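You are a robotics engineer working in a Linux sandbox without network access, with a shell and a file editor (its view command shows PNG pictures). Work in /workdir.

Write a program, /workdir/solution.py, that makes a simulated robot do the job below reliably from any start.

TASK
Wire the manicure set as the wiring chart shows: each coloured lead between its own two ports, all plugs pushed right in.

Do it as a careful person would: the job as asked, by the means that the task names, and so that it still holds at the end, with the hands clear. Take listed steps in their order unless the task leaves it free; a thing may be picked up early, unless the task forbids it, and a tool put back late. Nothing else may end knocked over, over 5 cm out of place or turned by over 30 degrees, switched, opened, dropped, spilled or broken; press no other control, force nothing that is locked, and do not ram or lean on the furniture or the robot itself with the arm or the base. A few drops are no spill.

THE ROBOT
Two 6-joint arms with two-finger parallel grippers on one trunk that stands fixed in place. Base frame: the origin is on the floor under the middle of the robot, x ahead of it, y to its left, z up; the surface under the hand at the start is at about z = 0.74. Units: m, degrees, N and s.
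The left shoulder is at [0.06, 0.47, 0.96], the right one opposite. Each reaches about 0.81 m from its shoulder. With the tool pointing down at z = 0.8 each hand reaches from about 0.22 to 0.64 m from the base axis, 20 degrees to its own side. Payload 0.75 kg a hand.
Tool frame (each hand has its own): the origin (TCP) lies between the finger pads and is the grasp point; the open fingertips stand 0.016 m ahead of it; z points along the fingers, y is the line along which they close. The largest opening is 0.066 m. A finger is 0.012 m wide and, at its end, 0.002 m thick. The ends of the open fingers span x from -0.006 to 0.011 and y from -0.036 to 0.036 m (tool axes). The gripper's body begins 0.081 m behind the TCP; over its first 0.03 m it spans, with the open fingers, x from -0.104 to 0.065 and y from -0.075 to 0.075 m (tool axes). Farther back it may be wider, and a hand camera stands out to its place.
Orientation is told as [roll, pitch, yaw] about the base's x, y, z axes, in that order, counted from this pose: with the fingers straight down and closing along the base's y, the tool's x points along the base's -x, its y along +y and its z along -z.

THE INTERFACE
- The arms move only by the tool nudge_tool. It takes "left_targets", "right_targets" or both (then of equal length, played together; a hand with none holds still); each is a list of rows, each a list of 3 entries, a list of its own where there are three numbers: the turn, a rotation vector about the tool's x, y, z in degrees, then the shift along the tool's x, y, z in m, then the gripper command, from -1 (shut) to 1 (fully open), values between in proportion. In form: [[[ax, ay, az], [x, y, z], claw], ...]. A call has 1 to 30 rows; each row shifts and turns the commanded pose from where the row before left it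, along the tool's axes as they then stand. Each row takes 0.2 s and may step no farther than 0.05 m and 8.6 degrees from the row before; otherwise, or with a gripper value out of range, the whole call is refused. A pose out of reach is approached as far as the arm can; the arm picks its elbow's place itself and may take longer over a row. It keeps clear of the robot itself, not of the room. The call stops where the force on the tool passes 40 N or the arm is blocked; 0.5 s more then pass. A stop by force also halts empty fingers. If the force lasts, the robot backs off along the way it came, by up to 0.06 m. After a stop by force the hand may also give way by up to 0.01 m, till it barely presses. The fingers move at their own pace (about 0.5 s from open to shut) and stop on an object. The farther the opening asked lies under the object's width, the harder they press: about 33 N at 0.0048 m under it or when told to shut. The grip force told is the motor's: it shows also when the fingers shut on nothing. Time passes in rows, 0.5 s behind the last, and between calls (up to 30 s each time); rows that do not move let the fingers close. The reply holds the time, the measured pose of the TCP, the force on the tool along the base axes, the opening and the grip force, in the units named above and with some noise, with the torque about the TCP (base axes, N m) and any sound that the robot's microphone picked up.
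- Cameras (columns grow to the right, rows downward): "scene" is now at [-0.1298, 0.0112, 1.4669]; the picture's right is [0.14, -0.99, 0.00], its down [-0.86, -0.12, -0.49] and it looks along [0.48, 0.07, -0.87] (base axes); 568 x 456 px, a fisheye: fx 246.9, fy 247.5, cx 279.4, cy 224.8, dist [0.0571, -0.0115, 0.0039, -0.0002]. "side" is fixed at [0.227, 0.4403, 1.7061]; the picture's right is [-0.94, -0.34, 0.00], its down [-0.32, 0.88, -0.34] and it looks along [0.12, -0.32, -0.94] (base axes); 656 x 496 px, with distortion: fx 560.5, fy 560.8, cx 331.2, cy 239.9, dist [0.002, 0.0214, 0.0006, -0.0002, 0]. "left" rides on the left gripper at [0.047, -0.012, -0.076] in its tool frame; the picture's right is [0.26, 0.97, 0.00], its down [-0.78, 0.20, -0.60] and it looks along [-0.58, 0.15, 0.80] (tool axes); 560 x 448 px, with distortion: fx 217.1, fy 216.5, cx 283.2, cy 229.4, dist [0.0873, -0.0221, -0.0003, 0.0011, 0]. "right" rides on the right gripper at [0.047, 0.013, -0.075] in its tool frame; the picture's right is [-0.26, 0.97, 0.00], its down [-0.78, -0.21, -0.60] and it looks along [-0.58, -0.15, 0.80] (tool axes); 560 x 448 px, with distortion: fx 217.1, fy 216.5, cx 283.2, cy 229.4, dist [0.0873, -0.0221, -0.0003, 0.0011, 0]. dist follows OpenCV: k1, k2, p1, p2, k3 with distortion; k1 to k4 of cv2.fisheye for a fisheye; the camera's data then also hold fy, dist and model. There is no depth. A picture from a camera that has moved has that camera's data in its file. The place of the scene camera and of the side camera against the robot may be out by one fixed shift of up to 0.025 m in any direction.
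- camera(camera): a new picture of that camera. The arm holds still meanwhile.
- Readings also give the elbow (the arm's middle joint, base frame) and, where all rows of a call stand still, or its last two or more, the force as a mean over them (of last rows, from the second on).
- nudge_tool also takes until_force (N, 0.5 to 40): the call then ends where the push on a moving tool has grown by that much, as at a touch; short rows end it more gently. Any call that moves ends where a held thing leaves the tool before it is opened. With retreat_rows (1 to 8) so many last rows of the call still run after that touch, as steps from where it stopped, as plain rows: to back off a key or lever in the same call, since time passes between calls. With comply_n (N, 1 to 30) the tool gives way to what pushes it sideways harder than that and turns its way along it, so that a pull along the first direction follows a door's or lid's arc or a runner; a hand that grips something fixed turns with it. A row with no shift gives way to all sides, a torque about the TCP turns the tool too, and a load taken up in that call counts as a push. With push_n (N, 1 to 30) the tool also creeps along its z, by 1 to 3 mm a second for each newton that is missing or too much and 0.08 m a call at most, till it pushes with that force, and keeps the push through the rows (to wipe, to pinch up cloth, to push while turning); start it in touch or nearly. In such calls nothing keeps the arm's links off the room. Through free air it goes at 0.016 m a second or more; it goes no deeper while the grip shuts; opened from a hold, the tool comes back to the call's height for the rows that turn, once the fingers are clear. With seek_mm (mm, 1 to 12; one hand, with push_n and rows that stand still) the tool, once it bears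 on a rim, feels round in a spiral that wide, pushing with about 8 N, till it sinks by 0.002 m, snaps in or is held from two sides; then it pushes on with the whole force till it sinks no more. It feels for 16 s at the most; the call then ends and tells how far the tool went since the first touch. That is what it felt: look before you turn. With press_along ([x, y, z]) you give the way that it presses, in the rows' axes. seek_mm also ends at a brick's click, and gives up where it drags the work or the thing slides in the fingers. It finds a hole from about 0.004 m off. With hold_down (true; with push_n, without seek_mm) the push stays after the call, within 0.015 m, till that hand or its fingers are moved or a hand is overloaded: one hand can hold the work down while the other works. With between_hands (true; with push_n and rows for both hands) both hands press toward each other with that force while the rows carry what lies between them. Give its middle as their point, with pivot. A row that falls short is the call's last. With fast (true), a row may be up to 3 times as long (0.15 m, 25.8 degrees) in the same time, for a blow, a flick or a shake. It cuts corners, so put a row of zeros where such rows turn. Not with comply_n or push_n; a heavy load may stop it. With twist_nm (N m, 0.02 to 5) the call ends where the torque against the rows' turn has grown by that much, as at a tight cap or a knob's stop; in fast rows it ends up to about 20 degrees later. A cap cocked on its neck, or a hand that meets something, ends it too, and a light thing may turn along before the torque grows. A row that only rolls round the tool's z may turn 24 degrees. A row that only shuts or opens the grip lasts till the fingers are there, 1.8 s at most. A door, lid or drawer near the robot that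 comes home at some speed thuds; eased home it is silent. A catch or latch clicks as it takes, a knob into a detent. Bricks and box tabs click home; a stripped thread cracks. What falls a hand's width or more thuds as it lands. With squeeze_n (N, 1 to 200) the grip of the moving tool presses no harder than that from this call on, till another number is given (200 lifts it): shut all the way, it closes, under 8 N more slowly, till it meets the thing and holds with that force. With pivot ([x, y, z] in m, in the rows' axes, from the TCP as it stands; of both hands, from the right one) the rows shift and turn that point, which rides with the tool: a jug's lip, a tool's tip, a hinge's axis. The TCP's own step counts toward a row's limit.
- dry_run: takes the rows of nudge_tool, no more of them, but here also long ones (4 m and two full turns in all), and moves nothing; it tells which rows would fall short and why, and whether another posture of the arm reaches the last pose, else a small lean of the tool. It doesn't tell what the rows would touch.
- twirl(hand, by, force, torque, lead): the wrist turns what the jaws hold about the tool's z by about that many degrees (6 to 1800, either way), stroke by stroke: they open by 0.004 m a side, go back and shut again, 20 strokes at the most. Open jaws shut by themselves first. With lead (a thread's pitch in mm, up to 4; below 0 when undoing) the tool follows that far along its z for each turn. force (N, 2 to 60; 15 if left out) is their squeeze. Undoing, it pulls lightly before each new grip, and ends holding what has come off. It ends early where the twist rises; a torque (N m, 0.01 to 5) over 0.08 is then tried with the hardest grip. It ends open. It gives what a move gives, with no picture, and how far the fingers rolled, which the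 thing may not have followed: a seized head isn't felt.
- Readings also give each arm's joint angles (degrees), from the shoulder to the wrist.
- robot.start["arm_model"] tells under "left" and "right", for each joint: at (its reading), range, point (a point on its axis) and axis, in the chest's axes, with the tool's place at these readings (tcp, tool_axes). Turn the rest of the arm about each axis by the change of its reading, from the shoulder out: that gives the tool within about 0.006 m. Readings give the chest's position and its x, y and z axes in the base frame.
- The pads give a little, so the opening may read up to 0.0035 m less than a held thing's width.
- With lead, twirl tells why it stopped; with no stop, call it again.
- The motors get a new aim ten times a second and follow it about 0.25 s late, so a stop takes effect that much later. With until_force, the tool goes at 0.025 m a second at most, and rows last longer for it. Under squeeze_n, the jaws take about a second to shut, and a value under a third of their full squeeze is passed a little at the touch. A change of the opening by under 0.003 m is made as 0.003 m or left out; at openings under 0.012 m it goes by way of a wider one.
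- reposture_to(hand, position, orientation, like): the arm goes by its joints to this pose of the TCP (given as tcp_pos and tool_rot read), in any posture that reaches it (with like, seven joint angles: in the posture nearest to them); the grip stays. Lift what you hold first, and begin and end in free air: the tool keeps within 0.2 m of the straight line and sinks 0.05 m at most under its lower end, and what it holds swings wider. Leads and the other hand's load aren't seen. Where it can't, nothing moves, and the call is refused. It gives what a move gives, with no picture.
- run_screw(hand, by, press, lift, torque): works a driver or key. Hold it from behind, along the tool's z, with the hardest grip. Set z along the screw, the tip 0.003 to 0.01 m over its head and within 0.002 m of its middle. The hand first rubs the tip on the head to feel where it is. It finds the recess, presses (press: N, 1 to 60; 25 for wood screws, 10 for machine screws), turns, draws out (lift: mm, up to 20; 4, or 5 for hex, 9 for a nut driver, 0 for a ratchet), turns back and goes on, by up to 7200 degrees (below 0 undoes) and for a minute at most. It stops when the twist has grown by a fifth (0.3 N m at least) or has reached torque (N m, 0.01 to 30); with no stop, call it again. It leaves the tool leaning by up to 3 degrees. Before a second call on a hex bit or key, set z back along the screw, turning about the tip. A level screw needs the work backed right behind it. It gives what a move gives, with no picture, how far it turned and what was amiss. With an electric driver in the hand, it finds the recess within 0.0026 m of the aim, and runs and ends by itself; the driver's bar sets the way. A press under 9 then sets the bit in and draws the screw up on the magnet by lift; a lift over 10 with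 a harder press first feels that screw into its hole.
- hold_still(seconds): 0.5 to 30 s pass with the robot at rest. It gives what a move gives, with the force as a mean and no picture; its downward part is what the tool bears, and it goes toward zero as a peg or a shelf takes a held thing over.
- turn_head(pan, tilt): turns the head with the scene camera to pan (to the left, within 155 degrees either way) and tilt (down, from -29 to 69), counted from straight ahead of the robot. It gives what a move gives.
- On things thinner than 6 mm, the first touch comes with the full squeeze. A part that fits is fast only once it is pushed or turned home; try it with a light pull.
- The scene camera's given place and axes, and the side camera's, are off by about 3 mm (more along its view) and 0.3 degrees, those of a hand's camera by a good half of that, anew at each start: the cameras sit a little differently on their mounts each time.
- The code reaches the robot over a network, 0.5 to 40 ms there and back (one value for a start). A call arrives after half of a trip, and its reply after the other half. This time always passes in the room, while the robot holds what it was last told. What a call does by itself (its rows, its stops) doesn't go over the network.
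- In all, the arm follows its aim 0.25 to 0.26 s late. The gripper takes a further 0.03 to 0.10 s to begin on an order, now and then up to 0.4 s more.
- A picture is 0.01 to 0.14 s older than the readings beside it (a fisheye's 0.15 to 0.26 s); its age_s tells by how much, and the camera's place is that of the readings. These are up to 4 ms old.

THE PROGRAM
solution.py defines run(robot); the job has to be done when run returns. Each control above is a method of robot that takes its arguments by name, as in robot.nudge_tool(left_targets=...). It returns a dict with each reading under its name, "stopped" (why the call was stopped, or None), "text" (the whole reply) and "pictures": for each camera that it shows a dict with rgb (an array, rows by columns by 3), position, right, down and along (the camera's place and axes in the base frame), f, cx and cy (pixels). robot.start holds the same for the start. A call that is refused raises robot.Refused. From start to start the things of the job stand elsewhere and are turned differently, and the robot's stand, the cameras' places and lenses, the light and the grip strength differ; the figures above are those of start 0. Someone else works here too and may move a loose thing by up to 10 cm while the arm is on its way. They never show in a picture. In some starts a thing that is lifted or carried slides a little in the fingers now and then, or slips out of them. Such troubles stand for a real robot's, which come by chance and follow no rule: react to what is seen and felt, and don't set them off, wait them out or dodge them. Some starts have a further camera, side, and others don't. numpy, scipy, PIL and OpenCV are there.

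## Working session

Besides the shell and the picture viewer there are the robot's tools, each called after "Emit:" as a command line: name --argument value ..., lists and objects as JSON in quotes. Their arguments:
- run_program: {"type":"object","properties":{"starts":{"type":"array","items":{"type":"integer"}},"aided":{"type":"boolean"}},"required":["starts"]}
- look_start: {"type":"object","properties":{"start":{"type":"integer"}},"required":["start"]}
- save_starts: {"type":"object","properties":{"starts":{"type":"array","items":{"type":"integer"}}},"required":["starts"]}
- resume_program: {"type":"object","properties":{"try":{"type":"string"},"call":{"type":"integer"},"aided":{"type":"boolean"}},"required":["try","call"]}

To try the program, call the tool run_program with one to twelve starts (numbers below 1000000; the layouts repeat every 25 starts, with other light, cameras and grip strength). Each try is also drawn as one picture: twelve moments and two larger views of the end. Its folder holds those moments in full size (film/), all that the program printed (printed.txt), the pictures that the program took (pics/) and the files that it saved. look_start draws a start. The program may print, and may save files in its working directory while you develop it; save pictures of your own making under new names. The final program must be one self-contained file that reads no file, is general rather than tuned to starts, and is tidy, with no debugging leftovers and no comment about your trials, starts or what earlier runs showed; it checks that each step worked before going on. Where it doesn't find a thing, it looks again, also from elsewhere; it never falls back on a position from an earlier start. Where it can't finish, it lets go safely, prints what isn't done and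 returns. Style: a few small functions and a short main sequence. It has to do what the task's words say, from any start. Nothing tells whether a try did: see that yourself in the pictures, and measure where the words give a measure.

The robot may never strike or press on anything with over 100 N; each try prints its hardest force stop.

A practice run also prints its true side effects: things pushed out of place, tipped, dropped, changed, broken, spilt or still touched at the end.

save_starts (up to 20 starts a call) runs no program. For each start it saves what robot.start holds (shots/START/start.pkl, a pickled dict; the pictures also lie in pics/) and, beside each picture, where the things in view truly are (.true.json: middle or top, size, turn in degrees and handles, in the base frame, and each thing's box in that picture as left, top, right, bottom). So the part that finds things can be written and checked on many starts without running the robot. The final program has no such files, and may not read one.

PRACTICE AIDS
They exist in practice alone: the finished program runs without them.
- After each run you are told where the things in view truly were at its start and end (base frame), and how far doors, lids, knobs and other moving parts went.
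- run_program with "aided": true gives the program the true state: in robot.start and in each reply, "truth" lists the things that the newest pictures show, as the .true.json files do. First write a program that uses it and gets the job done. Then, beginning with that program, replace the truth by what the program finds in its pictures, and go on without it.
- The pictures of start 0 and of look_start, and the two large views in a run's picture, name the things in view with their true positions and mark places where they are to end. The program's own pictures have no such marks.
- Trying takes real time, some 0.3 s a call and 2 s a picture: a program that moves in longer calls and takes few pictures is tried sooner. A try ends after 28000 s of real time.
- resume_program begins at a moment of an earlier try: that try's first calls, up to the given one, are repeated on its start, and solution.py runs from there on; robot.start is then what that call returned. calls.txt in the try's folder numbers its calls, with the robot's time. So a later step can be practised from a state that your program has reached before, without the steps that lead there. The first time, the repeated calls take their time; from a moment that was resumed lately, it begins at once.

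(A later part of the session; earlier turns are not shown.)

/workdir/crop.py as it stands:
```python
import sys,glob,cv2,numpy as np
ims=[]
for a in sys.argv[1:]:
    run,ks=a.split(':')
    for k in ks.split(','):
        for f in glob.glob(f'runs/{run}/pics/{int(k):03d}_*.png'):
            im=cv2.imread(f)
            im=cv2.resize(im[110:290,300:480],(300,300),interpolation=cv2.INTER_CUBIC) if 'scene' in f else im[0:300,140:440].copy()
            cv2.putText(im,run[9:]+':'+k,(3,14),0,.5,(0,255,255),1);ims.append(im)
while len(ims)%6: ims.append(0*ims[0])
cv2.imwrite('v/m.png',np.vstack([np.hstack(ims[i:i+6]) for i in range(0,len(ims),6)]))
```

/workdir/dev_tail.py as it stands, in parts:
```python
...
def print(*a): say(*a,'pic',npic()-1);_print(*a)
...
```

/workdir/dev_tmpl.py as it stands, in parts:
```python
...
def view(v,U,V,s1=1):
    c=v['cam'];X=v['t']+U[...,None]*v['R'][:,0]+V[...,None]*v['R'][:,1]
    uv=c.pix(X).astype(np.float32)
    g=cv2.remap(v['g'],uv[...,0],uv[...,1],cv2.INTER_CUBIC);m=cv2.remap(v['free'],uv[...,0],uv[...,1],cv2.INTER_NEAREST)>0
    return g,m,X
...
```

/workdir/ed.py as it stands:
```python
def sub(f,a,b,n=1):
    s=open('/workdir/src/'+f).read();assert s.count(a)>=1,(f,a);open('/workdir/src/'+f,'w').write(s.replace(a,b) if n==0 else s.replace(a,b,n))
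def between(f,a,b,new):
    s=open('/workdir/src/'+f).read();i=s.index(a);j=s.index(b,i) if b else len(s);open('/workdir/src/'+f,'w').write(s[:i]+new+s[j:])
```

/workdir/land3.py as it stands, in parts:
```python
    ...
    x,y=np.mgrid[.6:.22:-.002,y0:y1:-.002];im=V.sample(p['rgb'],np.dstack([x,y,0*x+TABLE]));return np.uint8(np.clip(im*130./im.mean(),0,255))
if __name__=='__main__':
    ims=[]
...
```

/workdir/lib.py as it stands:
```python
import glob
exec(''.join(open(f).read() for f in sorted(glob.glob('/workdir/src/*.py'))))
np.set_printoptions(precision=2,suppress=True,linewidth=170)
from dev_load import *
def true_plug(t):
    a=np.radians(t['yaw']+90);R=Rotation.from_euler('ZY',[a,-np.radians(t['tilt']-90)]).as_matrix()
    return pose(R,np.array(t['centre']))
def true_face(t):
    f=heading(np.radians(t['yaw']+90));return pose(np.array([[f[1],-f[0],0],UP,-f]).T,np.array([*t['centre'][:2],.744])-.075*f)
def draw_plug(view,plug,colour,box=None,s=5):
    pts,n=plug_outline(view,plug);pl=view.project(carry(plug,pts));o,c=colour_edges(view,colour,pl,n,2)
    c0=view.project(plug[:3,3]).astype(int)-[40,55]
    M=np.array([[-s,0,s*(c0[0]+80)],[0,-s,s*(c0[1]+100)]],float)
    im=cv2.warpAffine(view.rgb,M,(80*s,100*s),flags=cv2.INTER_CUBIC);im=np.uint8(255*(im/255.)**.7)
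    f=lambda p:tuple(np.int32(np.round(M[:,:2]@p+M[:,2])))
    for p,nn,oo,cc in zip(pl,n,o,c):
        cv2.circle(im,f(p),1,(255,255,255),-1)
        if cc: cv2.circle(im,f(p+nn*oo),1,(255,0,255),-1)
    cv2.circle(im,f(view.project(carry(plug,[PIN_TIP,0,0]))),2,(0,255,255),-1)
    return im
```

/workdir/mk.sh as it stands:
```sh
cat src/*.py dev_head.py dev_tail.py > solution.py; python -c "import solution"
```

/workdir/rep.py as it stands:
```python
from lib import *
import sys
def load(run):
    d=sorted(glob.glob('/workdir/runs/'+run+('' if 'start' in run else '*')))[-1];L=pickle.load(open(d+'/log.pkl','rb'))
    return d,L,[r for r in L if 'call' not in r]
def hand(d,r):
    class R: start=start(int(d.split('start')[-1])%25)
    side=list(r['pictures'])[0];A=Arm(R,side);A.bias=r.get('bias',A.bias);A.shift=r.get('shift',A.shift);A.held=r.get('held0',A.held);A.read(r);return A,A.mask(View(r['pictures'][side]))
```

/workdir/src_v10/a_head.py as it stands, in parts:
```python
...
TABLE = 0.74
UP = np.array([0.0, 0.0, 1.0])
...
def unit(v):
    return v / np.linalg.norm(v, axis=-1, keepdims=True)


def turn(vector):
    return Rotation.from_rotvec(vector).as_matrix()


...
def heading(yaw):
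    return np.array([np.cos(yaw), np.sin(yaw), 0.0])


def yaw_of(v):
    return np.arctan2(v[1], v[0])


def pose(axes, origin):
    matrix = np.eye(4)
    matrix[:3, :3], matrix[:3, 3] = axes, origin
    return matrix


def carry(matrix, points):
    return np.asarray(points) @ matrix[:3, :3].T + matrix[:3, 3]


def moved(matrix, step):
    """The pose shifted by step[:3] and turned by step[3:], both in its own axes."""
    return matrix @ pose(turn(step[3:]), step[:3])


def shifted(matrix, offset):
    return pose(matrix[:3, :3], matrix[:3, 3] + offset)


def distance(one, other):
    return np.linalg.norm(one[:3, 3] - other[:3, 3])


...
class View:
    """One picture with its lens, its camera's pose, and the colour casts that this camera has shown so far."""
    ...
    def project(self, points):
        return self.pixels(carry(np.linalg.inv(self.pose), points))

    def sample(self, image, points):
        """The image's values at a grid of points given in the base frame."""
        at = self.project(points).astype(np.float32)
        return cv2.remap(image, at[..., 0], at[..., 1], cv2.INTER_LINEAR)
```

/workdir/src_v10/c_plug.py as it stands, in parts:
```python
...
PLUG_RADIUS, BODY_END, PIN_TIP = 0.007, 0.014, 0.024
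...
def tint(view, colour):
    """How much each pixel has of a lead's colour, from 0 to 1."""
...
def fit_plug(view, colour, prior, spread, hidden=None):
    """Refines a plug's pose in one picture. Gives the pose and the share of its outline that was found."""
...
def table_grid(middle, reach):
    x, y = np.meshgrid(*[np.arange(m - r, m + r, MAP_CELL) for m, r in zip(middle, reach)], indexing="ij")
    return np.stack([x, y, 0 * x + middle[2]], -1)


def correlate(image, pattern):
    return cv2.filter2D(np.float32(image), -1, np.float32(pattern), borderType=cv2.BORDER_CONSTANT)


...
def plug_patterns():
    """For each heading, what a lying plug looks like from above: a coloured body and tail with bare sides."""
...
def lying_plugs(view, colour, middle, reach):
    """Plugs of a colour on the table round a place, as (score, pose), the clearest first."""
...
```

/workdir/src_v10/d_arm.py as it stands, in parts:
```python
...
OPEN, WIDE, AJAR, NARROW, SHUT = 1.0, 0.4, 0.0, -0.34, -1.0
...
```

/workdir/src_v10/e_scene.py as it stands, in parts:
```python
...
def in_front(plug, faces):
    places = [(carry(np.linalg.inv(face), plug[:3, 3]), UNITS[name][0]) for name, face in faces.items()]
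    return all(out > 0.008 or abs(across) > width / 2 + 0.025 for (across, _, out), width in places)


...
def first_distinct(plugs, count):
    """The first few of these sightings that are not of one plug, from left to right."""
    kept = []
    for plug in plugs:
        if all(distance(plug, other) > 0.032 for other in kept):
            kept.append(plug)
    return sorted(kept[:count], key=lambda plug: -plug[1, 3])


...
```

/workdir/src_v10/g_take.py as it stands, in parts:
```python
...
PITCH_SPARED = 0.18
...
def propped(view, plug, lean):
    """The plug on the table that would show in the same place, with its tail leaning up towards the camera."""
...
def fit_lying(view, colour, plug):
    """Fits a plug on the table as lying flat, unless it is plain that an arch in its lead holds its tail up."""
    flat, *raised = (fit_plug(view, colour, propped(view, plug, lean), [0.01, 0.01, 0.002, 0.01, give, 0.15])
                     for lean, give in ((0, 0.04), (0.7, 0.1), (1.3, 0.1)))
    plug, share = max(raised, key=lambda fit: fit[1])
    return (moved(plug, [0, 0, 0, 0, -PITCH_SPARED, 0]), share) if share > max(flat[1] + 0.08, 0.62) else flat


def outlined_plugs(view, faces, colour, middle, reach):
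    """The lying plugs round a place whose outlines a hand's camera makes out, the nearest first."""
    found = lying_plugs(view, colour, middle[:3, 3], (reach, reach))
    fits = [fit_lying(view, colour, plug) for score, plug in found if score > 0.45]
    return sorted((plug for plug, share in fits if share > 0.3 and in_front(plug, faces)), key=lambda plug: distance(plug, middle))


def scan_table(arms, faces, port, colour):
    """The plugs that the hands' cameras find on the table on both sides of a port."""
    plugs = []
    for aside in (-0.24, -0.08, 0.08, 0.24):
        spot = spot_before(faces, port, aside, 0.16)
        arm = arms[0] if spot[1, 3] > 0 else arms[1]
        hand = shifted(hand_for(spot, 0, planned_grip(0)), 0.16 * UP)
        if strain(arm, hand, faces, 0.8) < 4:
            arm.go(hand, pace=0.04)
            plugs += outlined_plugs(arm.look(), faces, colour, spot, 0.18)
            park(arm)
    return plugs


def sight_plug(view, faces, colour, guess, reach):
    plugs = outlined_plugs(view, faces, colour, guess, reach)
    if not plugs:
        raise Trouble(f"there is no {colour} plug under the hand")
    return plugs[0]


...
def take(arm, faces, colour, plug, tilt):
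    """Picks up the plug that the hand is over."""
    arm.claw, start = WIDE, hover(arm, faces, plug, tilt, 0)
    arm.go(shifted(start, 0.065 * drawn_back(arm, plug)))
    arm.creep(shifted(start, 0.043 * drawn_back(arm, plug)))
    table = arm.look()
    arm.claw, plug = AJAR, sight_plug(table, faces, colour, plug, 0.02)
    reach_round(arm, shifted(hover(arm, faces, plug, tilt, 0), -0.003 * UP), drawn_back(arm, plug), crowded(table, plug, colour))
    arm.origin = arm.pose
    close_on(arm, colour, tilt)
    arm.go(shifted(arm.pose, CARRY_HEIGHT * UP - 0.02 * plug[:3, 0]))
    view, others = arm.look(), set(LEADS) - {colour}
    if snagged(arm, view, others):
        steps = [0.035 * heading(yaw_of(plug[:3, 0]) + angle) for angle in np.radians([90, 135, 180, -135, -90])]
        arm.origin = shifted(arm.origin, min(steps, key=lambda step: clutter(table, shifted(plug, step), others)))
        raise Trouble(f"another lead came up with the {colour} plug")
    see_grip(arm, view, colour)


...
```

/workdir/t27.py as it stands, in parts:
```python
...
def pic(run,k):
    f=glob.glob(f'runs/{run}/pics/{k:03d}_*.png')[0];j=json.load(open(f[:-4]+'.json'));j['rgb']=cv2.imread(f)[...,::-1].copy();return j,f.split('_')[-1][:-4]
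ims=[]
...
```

View /workdir/v/g1.png

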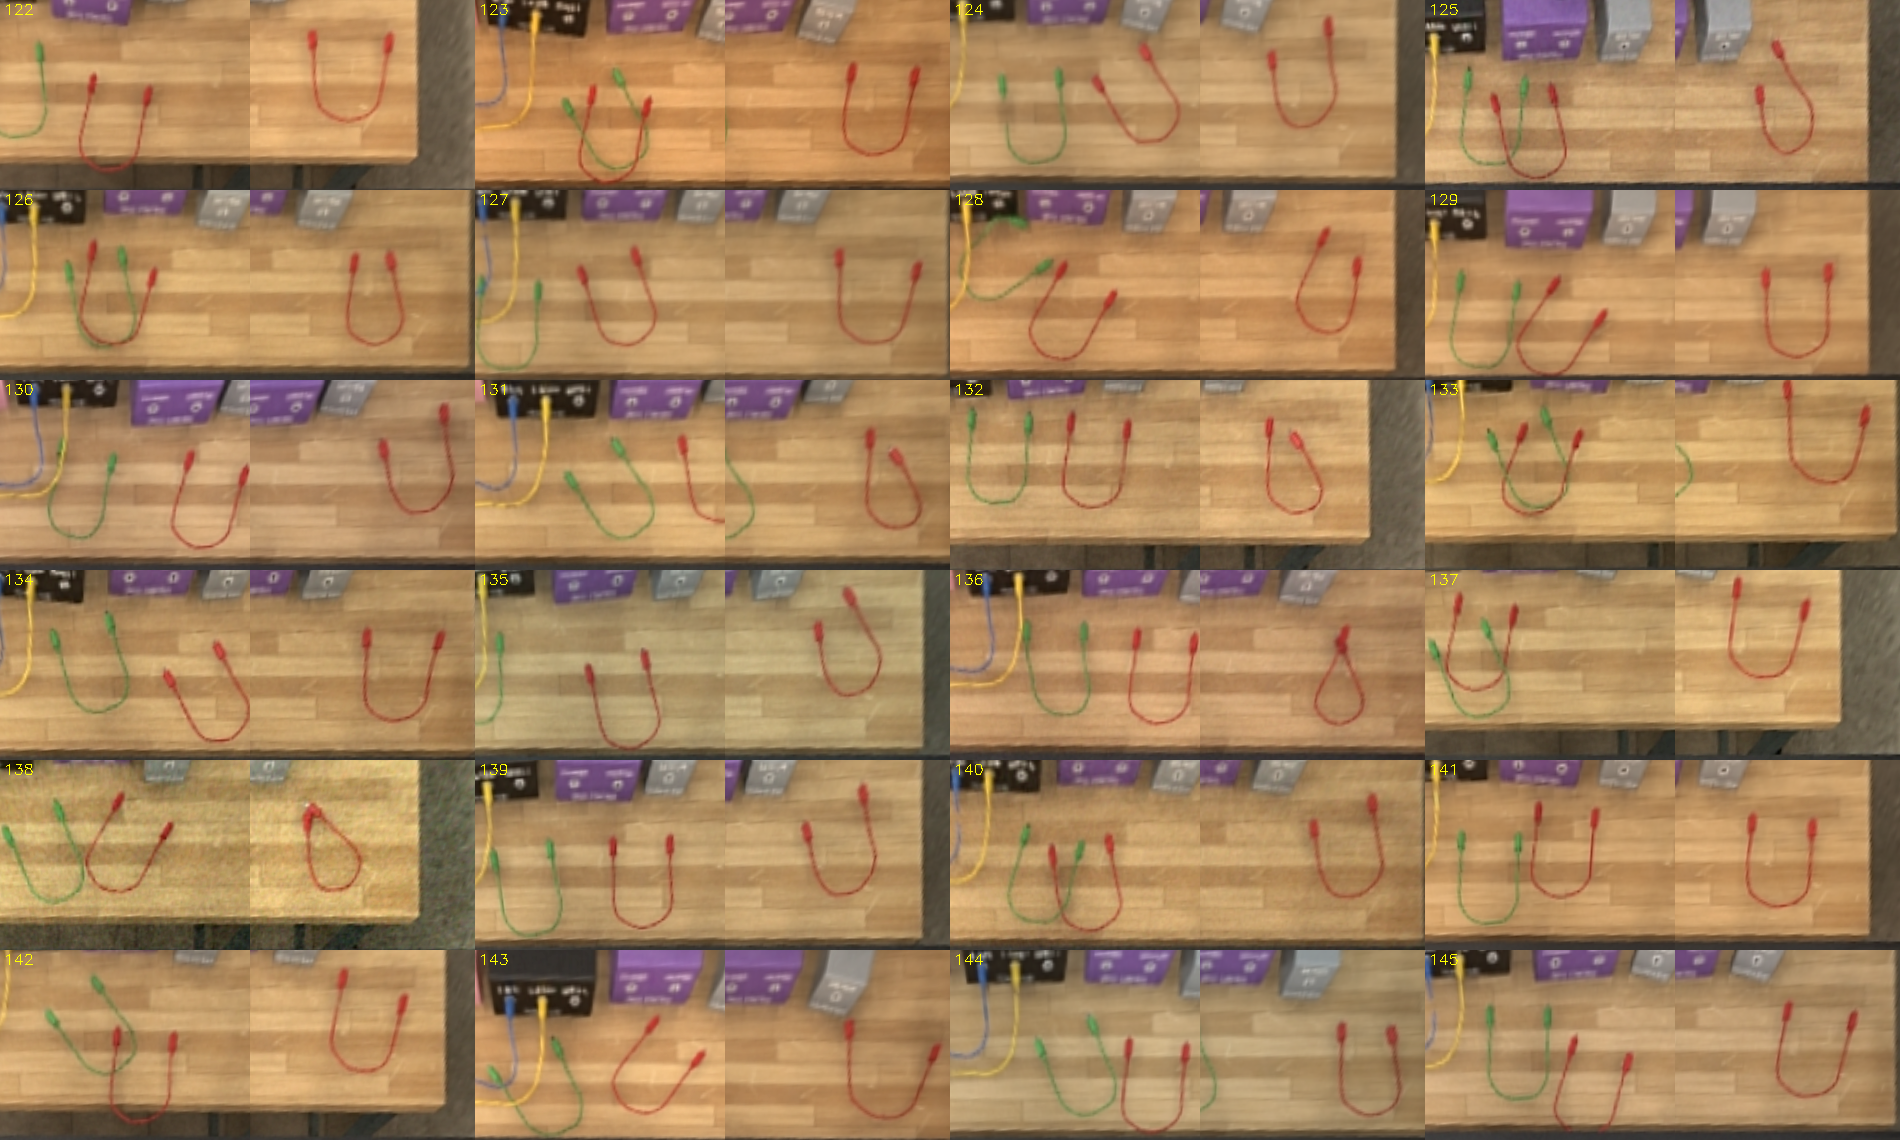

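```bash
cd /workdir && cat > t39.py <<'E'
from rep import *
import json
def cands(view, colour, middle, reach):
    grid = table_grid(middle, np.add(reach, 0.04))
    share = view.sample(tint(view, colour) * view.free, grid)
    yaws=np.array(list(plug_patterns()))
    scores = np.array([correlate(share, pattern) for pattern in plug_patterns().values()])* (np.abs(grid - middle)[..., :2] <= reach).all(-1)
    found=[]
    while scores.max() > 0.3:
        k,*at = np.unravel_index(scores.argmax(), scores.shape);at=tuple(at)
        found.append((scores[k][at], pose(turn(UP * yaws[k]), grid[at])))
        scores[(np.cos(yaws-yaws[k])>0.75)[:,None,None]&(np.linalg.norm(grid - grid[at] + 0.008 * heading(yaws[k]), axis=-1) < 0.03)] = 0
    return found
def raw(run,k):
    f=glob.glob(f'runs/{run}/pics/{k:03d}_*.png')[0];p=json.load(open(f[:-4]+'.json'));p['rgb']=cv2.imread(f)[...,::-1].copy();return View(p)
SET=[('039_start138',k) for k in (368,372,375,378,382,385)]+[('039_start136',k) for k in (365,368,370,373,379,383,385,388,431,434,437,440)]
if __name__=='__main__':
  ims=[]
  for run,k in SET:
    V=raw(run,k);mid=V.pose[:3,3]+V.pose[:3,2]*(TABLE+.007-V.pose[2,3])/V.pose[2,2]
    c=cands(V,'red',mid,(.12,.12));fs=[(s,*fit_lying(V,'red',p)) for s,p in c]
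    print(k,' | '.join('%.2f %.2f y%.0f p%.0f'%(s,sh,np.degrees(yaw_of(p[:3,0])),-np.degrees(np.arcsin(p[2,0]))) for s,p,sh in fs))
    im=V.rgb.copy()
    for i,(s,p,sh) in enumerate(sorted(fs,key=lambda f:-f[2])[:3][::-1]):
        col=[(0,0,255),(255,255,0),(0,255,0)][i-min(3,len(fs))]
        a,b=(tuple(np.int32(V.project(carry(p,[x,0,0])))) for x in(-.014,.024));cv2.arrowedLine(im,a,b,col,1,tipLength=.25)
    im=im[0:300,140:440].copy();cv2.putText(im,str(k),(3,14),0,.5,(255,255,0),1);ims.append(im)
  cv2.imwrite('v/m.png',np.vstack([np.hstack(ims[i:i+6]) for i in range(0,len(ims),6)])[...,::-1])
E
python t39.py
```

```text
368 0.37 0.31 y132 p1 | 0.36 0.16 y-22 p0 | 0.34 0.16 y-175 p-0 | 0.33 0.14 y-173 p0 | 0.33 0.15 y29 p0 | 0.32 0.26 y-130 p0
372 0.91 0.68 y56 p1 | 0.77 0.34 y-12 p-0 | 0.70 0.36 y-139 p-0 | 0.65 0.53 y-172 p-0 | 0.61 0.47 y-118 p1 | 0.58 0.21 y115 p-0 | 0.57 0.20 y-53 p1 | 0.42 0.17 y-112 p-0 | 0.37 0.19 y28 p-0
375 0.37 0.26 y-176 p1 | 0.34 0.20 y-179 p-0 | 0.34 0.23 y23 p-1 | 0.33 0.17 y-175 p0 | 0.32 0.17 y20 p0
378 0.91 0.72 y56 p1 | 0.79 0.36 y-12 p0 | 0.73 0.54 y-172 p-0 | 0.71 0.37 y-139 p-0 | 0.62 0.20 y-95 p1 | 0.58 0.19 y116 p-0 | 0.46 0.73 y8 p-0 | 0.43 0.14 y-145 p0 | 0.41 0.13 y-146 p0 | 0.40 0.22 y44 p-0
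382 0.36 0.25 y-167 p-0 | 0.35 0.19 y-180 p-0 | 0.32 0.16 y-174 p-0 | 0.31 0.17 y21 p0 | 0.31 0.24 y23 p0 | 0.31 0.32 y-144 p0
385 0.92 0.71 y56 p1 | 0.79 0.38 y-12 p-0 | 0.72 0.55 y-172 p-0 | 0.71 0.37 y-138 p-1 | 0.62 0.49 y-118 p2 | 0.58 0.17 y-50 p0 | 0.58 0.22 y117 p0 | 0.43 0.16 y-144 p-0 | 0.35 0.21 y44 p-0 | 0.33 0.17 y28 p0
365 0.39 0.14 y-141 p-0 | 0.37 0.16 y-146 p0 | 0.36 0.16 y17 p0 | 0.34 0.17 y173 p0 | 0.34 0.19 y37 p0 | 0.33 0.18 y-32 p-0 | 0.33 0.27 y-178 p1 | 0.33 0.18 y148 p0 | 0.32 0.33 y177 p0 | 0.31 0.29 y14 p-0 | 0.31 0.31 y-13 p-1 | 0.30 0.30 y143 p1
368 0.87 0.66 y-15 p-0 | 0.82 0.45 y28 p-1 | 0.79 0.25 y174 p0 | 0.65 0.24 y-143 p0 | 0.57 0.09 y89 p-0 | 0.57 0.08 y-89 p0 | 0.54 0.39 y161 p1 | 0.46 0.33 y-149 p0 | 0.41 0.20 y-11 p0 | 0.38 0.19 y-144 p-0 | 0.35 0.17 y-29 p-0 | 0.35 0.18 y173 p-0 | 0.34 0.18 y36 p-0 | 0.33 0.21 y85 p0
370 0.87 0.50 y-16 p-1 | 0.85 0.25 y180 p1 | 0.84 0.54 y27 p-0 | 0.68 0.30 y-147 p1 | 0.60 0.31 y151 p0 | 0.49 0.08 y-46 p-0 | 0.49 0.12 y87 p-0 | 0.41 0.17 y84 p-0 | 0.39 0.09 y49 p0 | 0.39 0.25 y-15 p0 | 0.31 0.11 y-129 p-0
373 0.90 0.35 y-16 p-1 | 0.84 0.54 y28 p0 | 0.84 0.17 y-178 p0 | 0.67 0.16 y-137 p0 | 0.61 0.23 y148 p-0 | 0.50 0.06 y87 p-0 | 0.50 0.05 y-94 p0 | 0.50 0.17 y-32 p0 | 0.49 0.12 y-52 p-0 | 0.44 0.07 y91 p0 | 0.43 0.06 y50 p0 | 0.43 0.15 y-164 p-0 | 0.41 0.03 y134 p0 | 0.40 0.07 y-132 p-0 | 0.39 0.23 y151 p-0 | 0.38 0.17 y36 p0 | 0.37 0.08 y-7 p0
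379 0.39 0.18 y-143 p0 | 0.38 0.17 y-146 p0 | 0.36 0.16 y16 p0 | 0.34 0.16 y174 p-0 | 0.34 0.20 y37 p0 | 0.34 0.18 y-32 p-0 | 0.34 0.19 y148 p0 | 0.33 0.24 y-178 p1 | 0.32 0.31 y176 p1 | 0.31 0.32 y-14 p-0 | 0.30 0.29 y15 p-0
383 0.87 0.64 y-15 p-1 | 0.82 0.47 y27 p-1 | 0.80 0.25 y175 p0 | 0.66 0.27 y-141 p0 | 0.56 0.07 y91 p-0 | 0.56 0.10 y-90 p0 | 0.53 0.41 y161 p1 | 0.46 0.17 y22 p-0 | 0.45 0.32 y-149 p0 | 0.37 0.24 y-14 p0 | 0.37 0.23 y171 p0 | 0.33 0.17 y173 p-0 | 0.32 0.20 y86 p0 | 0.32 0.07 y-68 p0 | 0.31 0.23 y-11 p-0
385 0.87 0.50 y-16 p-1 | 0.85 0.54 y27 p0 | 0.84 0.25 y-180 p0 | 0.67 0.16 y-142 p0 | 0.60 0.33 y153 p-0 | 0.51 0.12 y91 p0 | 0.51 0.12 y-91 p-0 | 0.46 0.18 y-60 p0 | 0.42 0.28 y-16 p0 | 0.41 0.08 y91 p0 | 0.39 0.15 y44 p0 | 0.36 0.10 y-131 p-0 | 0.32 0.17 y146 p-0
388 0.90 0.32 y-16 p-1 | 0.84 0.55 y28 p0 | 0.84 0.18 y-178 p0 | 0.67 0.17 y-137 p0 | 0.62 0.20 y147 p-1 | 0.49 0.05 y86 p-0 | 0.49 0.05 y-92 p0 | 0.49 0.07 y-55 p-0 | 0.47 0.17 y-32 p0 | 0.44 0.07 y91 p0 | 0.43 0.07 y48 p0 | 0.43 0.15 y-164 p-0 | 0.41 0.13 y4 p0 | 0.40 0.19 y150 p-0 | 0.40 0.08 y-129 p-0 | 0.37 0.16 y36 p0
431 0.38 0.14 y-146 p0 | 0.34 0.16 y14 p0 | 0.33 0.17 y148 p0 | 0.33 0.29 y178 p1 | 0.32 0.25 y-179 p1 | 0.32 0.32 y15 p0 | 0.32 0.23 y141 p1 | 0.31 0.33 y-28 p0
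434 0.87 0.65 y-15 p-0 | 0.82 0.48 y28 p-1 | 0.79 0.21 y177 p1 | 0.65 0.24 y-142 p0 | 0.56 0.08 y88 p-0 | 0.55 0.07 y-94 p1 | 0.54 0.33 y155 p1 | 0.46 0.28 y-149 p0 | 0.41 0.17 y22 p-0 | 0.38 0.21 y-144 p0 | 0.37 0.23 y-15 p0 | 0.34 0.12 y130 p0 | 0.34 0.16 y173 p-0 | 0.32 0.23 y-11 p-0 | 0.32 0.18 y19 p0 | 0.32 0.06 y-69 p0 | 0.31 0.19 y88 p0
437 0.87 0.57 y-15 p-1 | 0.84 0.23 y179 p0 | 0.82 0.47 y27 p0 | 0.66 0.26 y-144 p0 | 0.56 0.35 y157 p0 | 0.53 0.11 y89 p0 | 0.53 0.12 y-91 p-0 | 0.41 0.18 y-10 p0 | 0.41 0.18 y-44 p-0 | 0.40 0.12 y132 p0 | 0.39 0.33 y-150 p0 | 0.38 0.18 y95 p0 | 0.35 0.10 y51 p0
440 0.88 0.47 y-15 p-1 | 0.86 0.14 y-179 p0 | 0.83 0.52 y27 p0 | 0.66 0.25 y-144 p0 | 0.58 0.22 y154 p0 | 0.52 0.09 y86 p-0 | 0.52 0.06 y-93 p0 | 0.44 0.17 y1 p0 | 0.44 0.09 y-48 p-0 | 0.43 0.21 y164 p0 | 0.42 0.07 y90 p-0 | 0.40 0.26 y152 p0 | 0.40 0.28 y-150 p0 | 0.39 0.18 y-144 p0 | 0.39 0.13 y48 p1 | 0.39 0.17 y36 p-0 | 0.35 0.09 y-131 p-0 | 0.30 0.15 y-34 p-0
```

View /workdir/v/m.png

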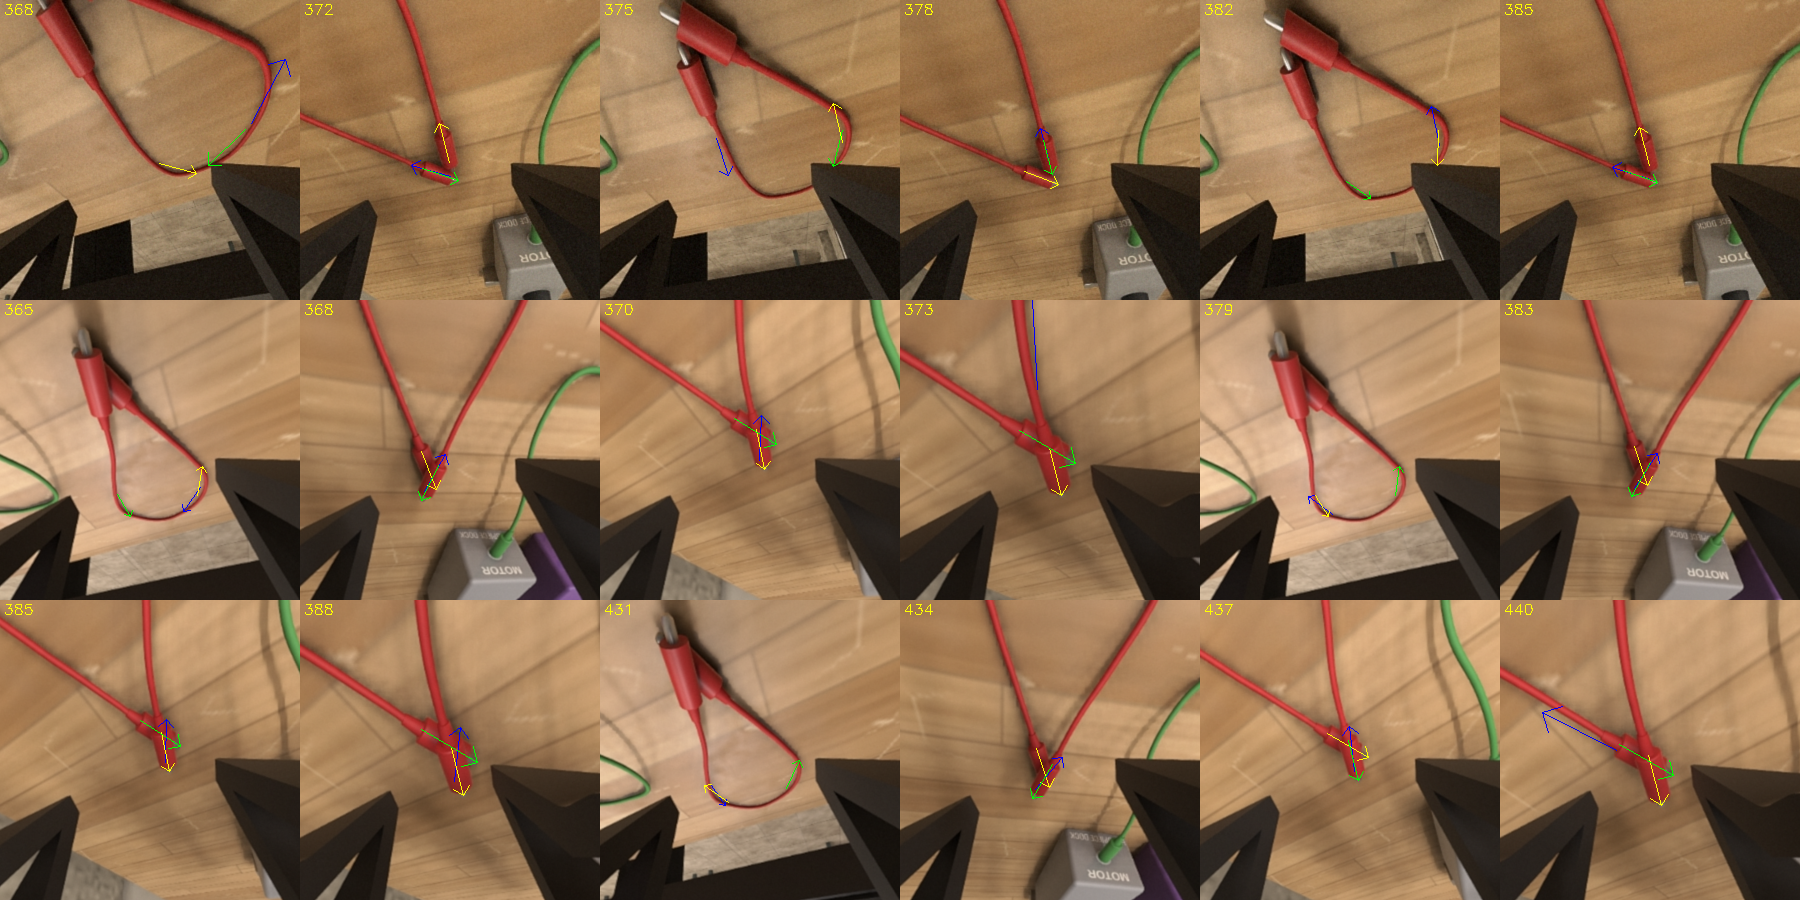

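```bash
cd /workdir && python land3.py 1 '034_*' '039_*' && python crop.py 039_start140:389,391,394,397,401,404,406,409,412,415,419,422 && python -c "
import cv2,numpy as np
a=cv2.imread('v/g1.png');b=cv2.imread('v/m.png');b=cv2.resize(b,(a.shape[1],int(b.shape[0]*a.shape[1]/b.shape[1])));cv2.imwrite('v/g1.png',np.vstack([a,b]))"
```

```text
(no output)
```

View /workdir/v/g1.png

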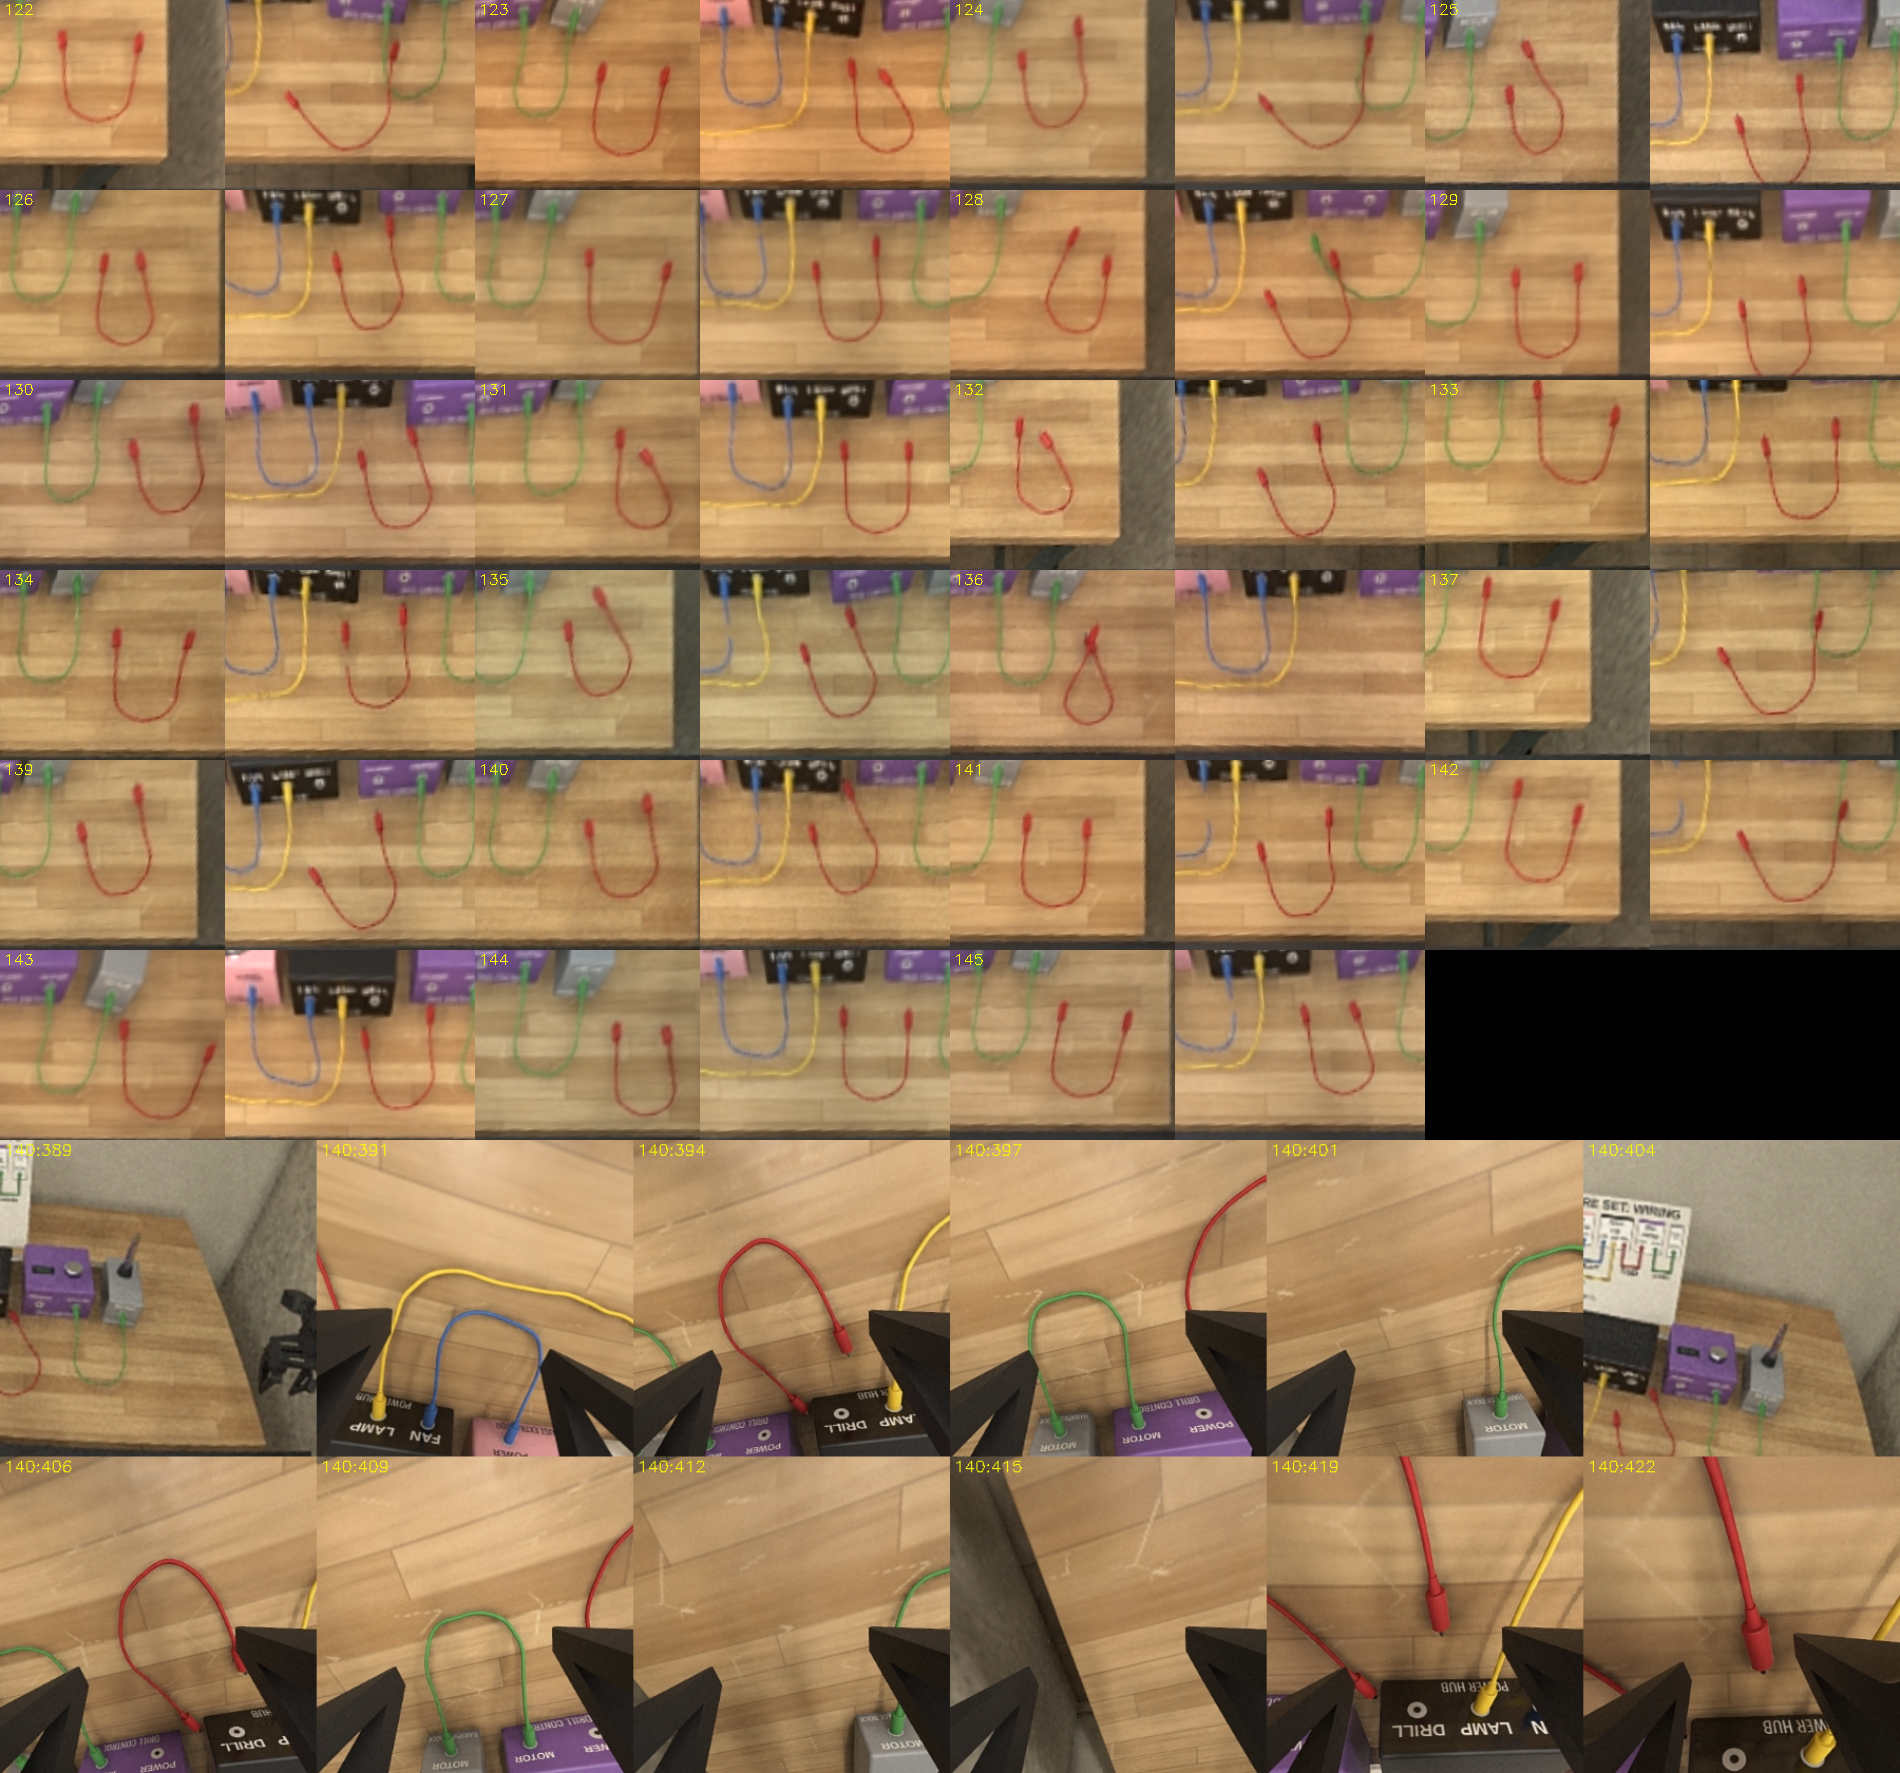

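```bash
cd /workdir && python - <<'E'
from ed import *
between('g_take.py','def outlined_plugs','def scan_table','''def outlined_plugs(view, faces, colour, middle, reach):
    """The lying plugs round a place whose outlines a hand's camera makes out, the nearest first. Of two that touch, the clearer."""
    found = lying_plugs(view, colour, middle[:3, 3], (reach, reach))
    fits = sorted((fit_lying(view, colour, plug) for score, plug in found if score > 0.45), key=lambda fit: -fit[1])
    plugs = [plug for plug, share in fits if share > 0.3 and in_front(plug, faces)]
    return sorted(first_distinct(plugs, len(plugs)), key=lambda plug: distance(plug, middle))


''')
sub('e_scene.py','distance(plug, other) > 0.032','distance(plug, other) > 0.04')
sub('g_take.py','''    arm.claw, plug = AJAR, sight_plug(table, faces, colour, plug, 0.02)
''','''    arm.claw, plug = AJAR, next(iter(outlined_plugs(table, faces, colour, plug, 0.02)), plug)
''')
E
cat > t40.py <<'E'
from t39 import *
for run,k in SET:
    V=raw(run,k);mid=V.pose[:3,3]+V.pose[:3,2]*(TABLE+.007-V.pose[2,3])/V.pose[2,2]
    c=lying_plugs(V,'red',V.pose[:3,3]*[1,1,0]+[0,0,.747],(.2,.2))
    g=c[0][1];fs=[(s,*fit_lying(V,'red',p)) for s,p in c if s>.45]
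    print(k,' | '.join('%.2f %.2f y%.0f d%.0f'%(s,sh,np.degrees(yaw_of(p[:3,0])),1e3*distance(p,g)) for s,p,sh in fs),'->',['%.0f'%np.degrees(yaw_of(p[:3,0])) for p in outlined_plugs(V,{},'red',g,.08)])
E
python t40.py
```

```text
368 0.80 0.56 y8 d2 -> ['8']
372 0.92 0.67 y56 d2 | 0.73 0.53 y-172 d27 | 0.48 0.20 y-138 d59 | 0.45 0.22 y43 d82 -> ['56']
375 0.80 0.55 y55 d2 | 0.63 0.26 y174 d29 -> ['55']
378 0.92 0.70 y56 d2 | 0.72 0.56 y-172 d28 | 0.47 0.22 y-137 d53 | 0.46 0.17 y-155 d48 | 0.45 0.22 y-136 d77 -> ['56']
382 0.82 0.62 y55 d2 | 0.64 0.29 y174 d30 -> ['55']
385 0.91 0.71 y56 d2 | 0.74 0.55 y-172 d28 | 0.48 0.20 y-138 d54 | 0.46 0.28 y-166 d53 | 0.46 0.19 y44 d79 -> ['56']
365 0.83 0.40 y25 d3 -> ['25']
368 0.88 0.66 y-15 d3 | 0.51 0.16 y-137 d36 -> ['-15']
370 0.87 0.49 y-16 d7 | 0.56 0.17 y-169 d37 -> ['-16']
373 0.89 0.32 y-16 d5 | 0.55 0.15 y-168 d37 | 0.46 0.15 y-163 d99 -> ['-16']
379 0.84 0.57 y-14 d1 -> ['-14']
383 0.87 0.64 y-15 d3 | 0.50 0.18 y-140 d34 -> ['-15']
385 0.87 0.52 y-16 d6 | 0.55 0.18 y-174 d38 | 0.45 0.16 y-146 d112 -> ['-16']
388 0.89 0.33 y-13 d7 | 0.58 0.16 y-176 d38 | 0.46 0.17 y-163 d98 -> ['-13']
431 0.83 0.53 y-14 d1 -> ['-14']
434 0.86 0.66 y-15 d4 | 0.53 0.18 y-137 d36 -> ['-15']
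437 0.87 0.56 y-15 d4 | 0.49 0.14 y-173 d39 -> ['-15']
440 0.88 0.47 y-15 d7 | 0.52 0.13 y-173 d39 -> ['-15']
```

```bash
cd /workdir && cat > t41.py <<'E'
from t39 import *
for run,k in SET[6:]:
    V=raw(run,k)
    c=lying_plugs(V,'red',V.pose[:3,3]*[1,1,0]+[0,0,.747],(.2,.2));g=c[0][1]
    s=unit(g[:3,3]-V.pose[:3,3]);row=[]
    for lift in (0,.006,.012,.018):
        p,sh=fit_plug(V,'red',shifted(g,lift/s[2]*s),[.01,.01,.002 if lift==0 else .004,.01,.04 if lift==0 else .1,.15]);row.append('%.2f [%.0f %.0f %.0f] p%.0f'%(sh,*(p[:3,3]*1e3),-np.degrees(np.arcsin(p[2,0]))))
    print(k,' | '.join(row))
E
python t41.py
```

```text
365 0.40 [426 -416 747] p-1 | 0.42 [428 -416 752] p-4 | 0.39 [430 -417 757] p-6 | 0.37 [432 -417 761] p-6
368 0.66 [432 -403 749] p-1 | 0.68 [430 -404 752] p2 | 0.68 [429 -405 754] p4 | 0.67 [428 -405 755] p6
370 0.49 [443 -417 750] p-1 | 0.57 [439 -415 755] p-2 | 0.57 [438 -414 757] p-0 | 0.57 [436 -413 759] p2
373 0.32 [446 -415 750] p-1 | 0.56 [438 -412 758] p-0 | 0.56 [437 -411 759] p1 | 0.56 [437 -411 759] p2
379 0.57 [426 -408 748] p0 | 0.55 [428 -409 752] p-0 | 0.56 [431 -411 757] p-1 | 0.50 [432 -412 760] p-2
383 0.64 [434 -407 749] p-1 | 0.69 [431 -407 752] p2 | 0.69 [430 -408 754] p4 | 0.68 [429 -408 756] p5
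385 0.52 [445 -417 749] p-0 | 0.57 [439 -414 756] p-1 | 0.57 [438 -414 757] p-0 | 0.58 [437 -413 759] p2
388 0.33 [447 -416 749] p-0 | 0.56 [438 -411 758] p-0 | 0.56 [437 -411 759] p1 | 0.56 [437 -411 759] p2
431 0.53 [424 -408 748] p1 | 0.53 [427 -409 753] p-1 | 0.54 [430 -411 756] p1 | 0.50 [431 -412 760] p-1
434 0.66 [434 -407 748] p-0 | 0.68 [432 -407 752] p1 | 0.68 [430 -408 754] p3 | 0.68 [429 -408 756] p6
437 0.56 [438 -413 749] p-1 | 0.61 [435 -412 753] p-1 | 0.61 [434 -412 755] p1 | 0.60 [433 -411 757] p3
440 0.47 [439 -411 751] p-1 | 0.57 [435 -410 756] p-0 | 0.59 [434 -409 756] p1 | 0.57 [434 -409 757] p2
```

```bash
cd /workdir && python - <<'E'
from ed import *
between('g_take.py','def propped','def outlined_plugs','''def propped(view, plug, lean, lift):
    """The plug that would show in the same place with its tail leaning up towards the camera, and lifted off the table."""
    sight = unit(plug[:3, 3] - view.pose[:3, 3])
    axis = unit(plug[:3, 0] + lean * sight)
    pitch = -np.arcsin(axis[2])
    height = lift + max(PLUG_RADIUS * np.cos(pitch) + BODY_END * np.sin(pitch), PIN_TIP * np.sin(pitch))
    axes = Rotation.from_euler("ZY", [yaw_of(axis), pitch]).as_matrix()
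    return pose(axes, plug[:3, 3] + (TABLE + height - plug[2, 3]) / sight[2] * sight)


def fit_lying(view, colour, plug):
    """Fits a plug as flat on the table, unless it plainly lies on something or an arch in its lead holds its tail up."""
    fits = [fit_plug(view, colour, propped(view, plug, 0, 0), [0.01, 0.01, 0.002, 0.01, 0.04, 0.15])]
    for lean, lift, least in ((0, 0.01, 0.5), (0.7, 0, 0.62), (1.3, 0, 0.62)):
        raised, share = fit_plug(view, colour, propped(view, plug, lean, lift), [0.01, 0.01, 0.002, 0.01, 0.1, 0.15])
        if share > max(fits[0][1] + 0.08, least):
            fits.append((moved(raised, [0, 0, 0, 0, -PITCH_SPARED if lean else 0, 0]), share))
    return max(fits, key=lambda fit: fit[1])


''')
E
cat > t42.py <<'E'
from rep import *
from multiprocessing import Pool
def one(dd):
    d,L,P=load(dd);out=[]
    for i,r in enumerate(P):
        if 'plug' in r and r.get('truth') and 'bias' in r:
            ts=[t for t in r['truth'] if t['name']==r['colour']+' plug']
            if not ts: continue
            t=min(ts,key=lambda t:np.linalg.norm(np.array(t['centre'])-r['plug'][:3,3]))
            if np.linalg.norm(np.array(t['centre'])-r['plug'][:3,3])>0.04: continue
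            A,V=hand(d,r);f=outlined_plugs(V,{},r['colour'],r['plug'],0.08 if V.pose[2,3]>.885 else .02)
            out.append((dd,i,t,r['plug'],f[0] if f else None))
    return out
if __name__=='__main__':
    ds=[d.split('/')[1] for d in sorted(glob.glob('runs/0[23]*/log.pkl')) if d[5:8]>='024' and d[5:8]!='036']
    out=sum(Pool(2).map(one,ds),[]);print(len(out))
    for dd,i,t,old,new in out:
        if new is None: print(dd,i,'NONE');continue
        if distance(old,new)>.003 or old[:3,0]@new[:3,0]<.99:
            print(dd,i,'true z%.0f p%d'%(t['centre'][2]*1e3,90-t['tilt']),*['z%.0f p%.0f y%.0f e%.0f'%(p[2,3]*1e3,-np.degrees(np.arcsin(p[2,0])),np.degrees(yaw_of(p[:3,0])),1e3*np.linalg.norm(p[:2,3]-t['centre'][:2])) for p in(old,new)],sep=' | ')
E
time python t42.py; python t40.py | cut -c1-60
```

```text
1200
024_start18 | 35 | true z747 p0 | z745 p-0 y95 e27 | z745 p-0 y95 e26
025_start13 | 321 | true z780 p0 | z748 p-0 y-9 e21 | z760 p3 y-7 e22
027_start53 | 130 | true z751 p15 | z745 p2 y3 e28 | z750 p7 y4 e26
027_start53 | 131 | true z751 p15 | z748 p0 y5 e29 | z750 p5 y5 e27
032_start118 | 109 | true z757 p43 | z746 p-0 y-171 e20 | z754 p35 y179 e19
032_start118 | 110 | true z757 p43 | z747 p0 y-177 e20 | z757 p34 y179 e19
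368 0.80 0.56 y8 d2 -> ['8']
372 0.92 0.67 y56 d2 | 0.73 0.53 y-172 d27 | 0.48 0.20 y-138
375 0.80 0.55 y55 d2 | 0.63 0.26 y174 d29 -> ['55']
378 0.92 0.70 y56 d2 | 0.72 0.56 y-172 d28 | 0.47 0.22 y-137
382 0.82 0.62 y55 d2 | 0.64 0.29 y174 d30 -> ['55']
385 0.91 0.71 y56 d2 | 0.74 0.55 y-172 d28 | 0.48 0.20 y-138
365 0.83 0.40 y25 d3 -> ['25']
368 0.88 0.66 y-15 d3 | 0.51 0.16 y-137 d36 -> ['-15']
370 0.87 0.57 y-15 d16 | 0.56 0.17 y-169 d37 -> ['-15']
373 0.89 0.57 y-15 d18 | 0.55 0.15 y-168 d37 | 0.46 0.15 y-1
379 0.84 0.57 y-14 d1 -> ['-14']
383 0.87 0.64 y-15 d3 | 0.50 0.18 y-140 d34 -> ['-15']
385 0.87 0.52 y-16 d6 | 0.55 0.18 y-174 d38 | 0.45 0.16 y-14
388 0.89 0.56 y-15 d20 | 0.58 0.16 y-176 d38 | 0.46 0.17 y-1
431 0.83 0.53 y-14 d1 -> ['-14']
434 0.86 0.66 y-15 d4 | 0.53 0.18 y-137 d36 -> ['-15']
437 0.87 0.56 y-15 d4 | 0.49 0.14 y-173 d39 -> ['-15']
440 0.88 0.58 y-15 d14 | 0.52 0.13 y-173 d39 -> ['-15']
real	1m38.966s
user	3m6.346s
sys	0m4.122s
```

```bash
cd /workdir && sh mk.sh
```

```text
(no output)
```

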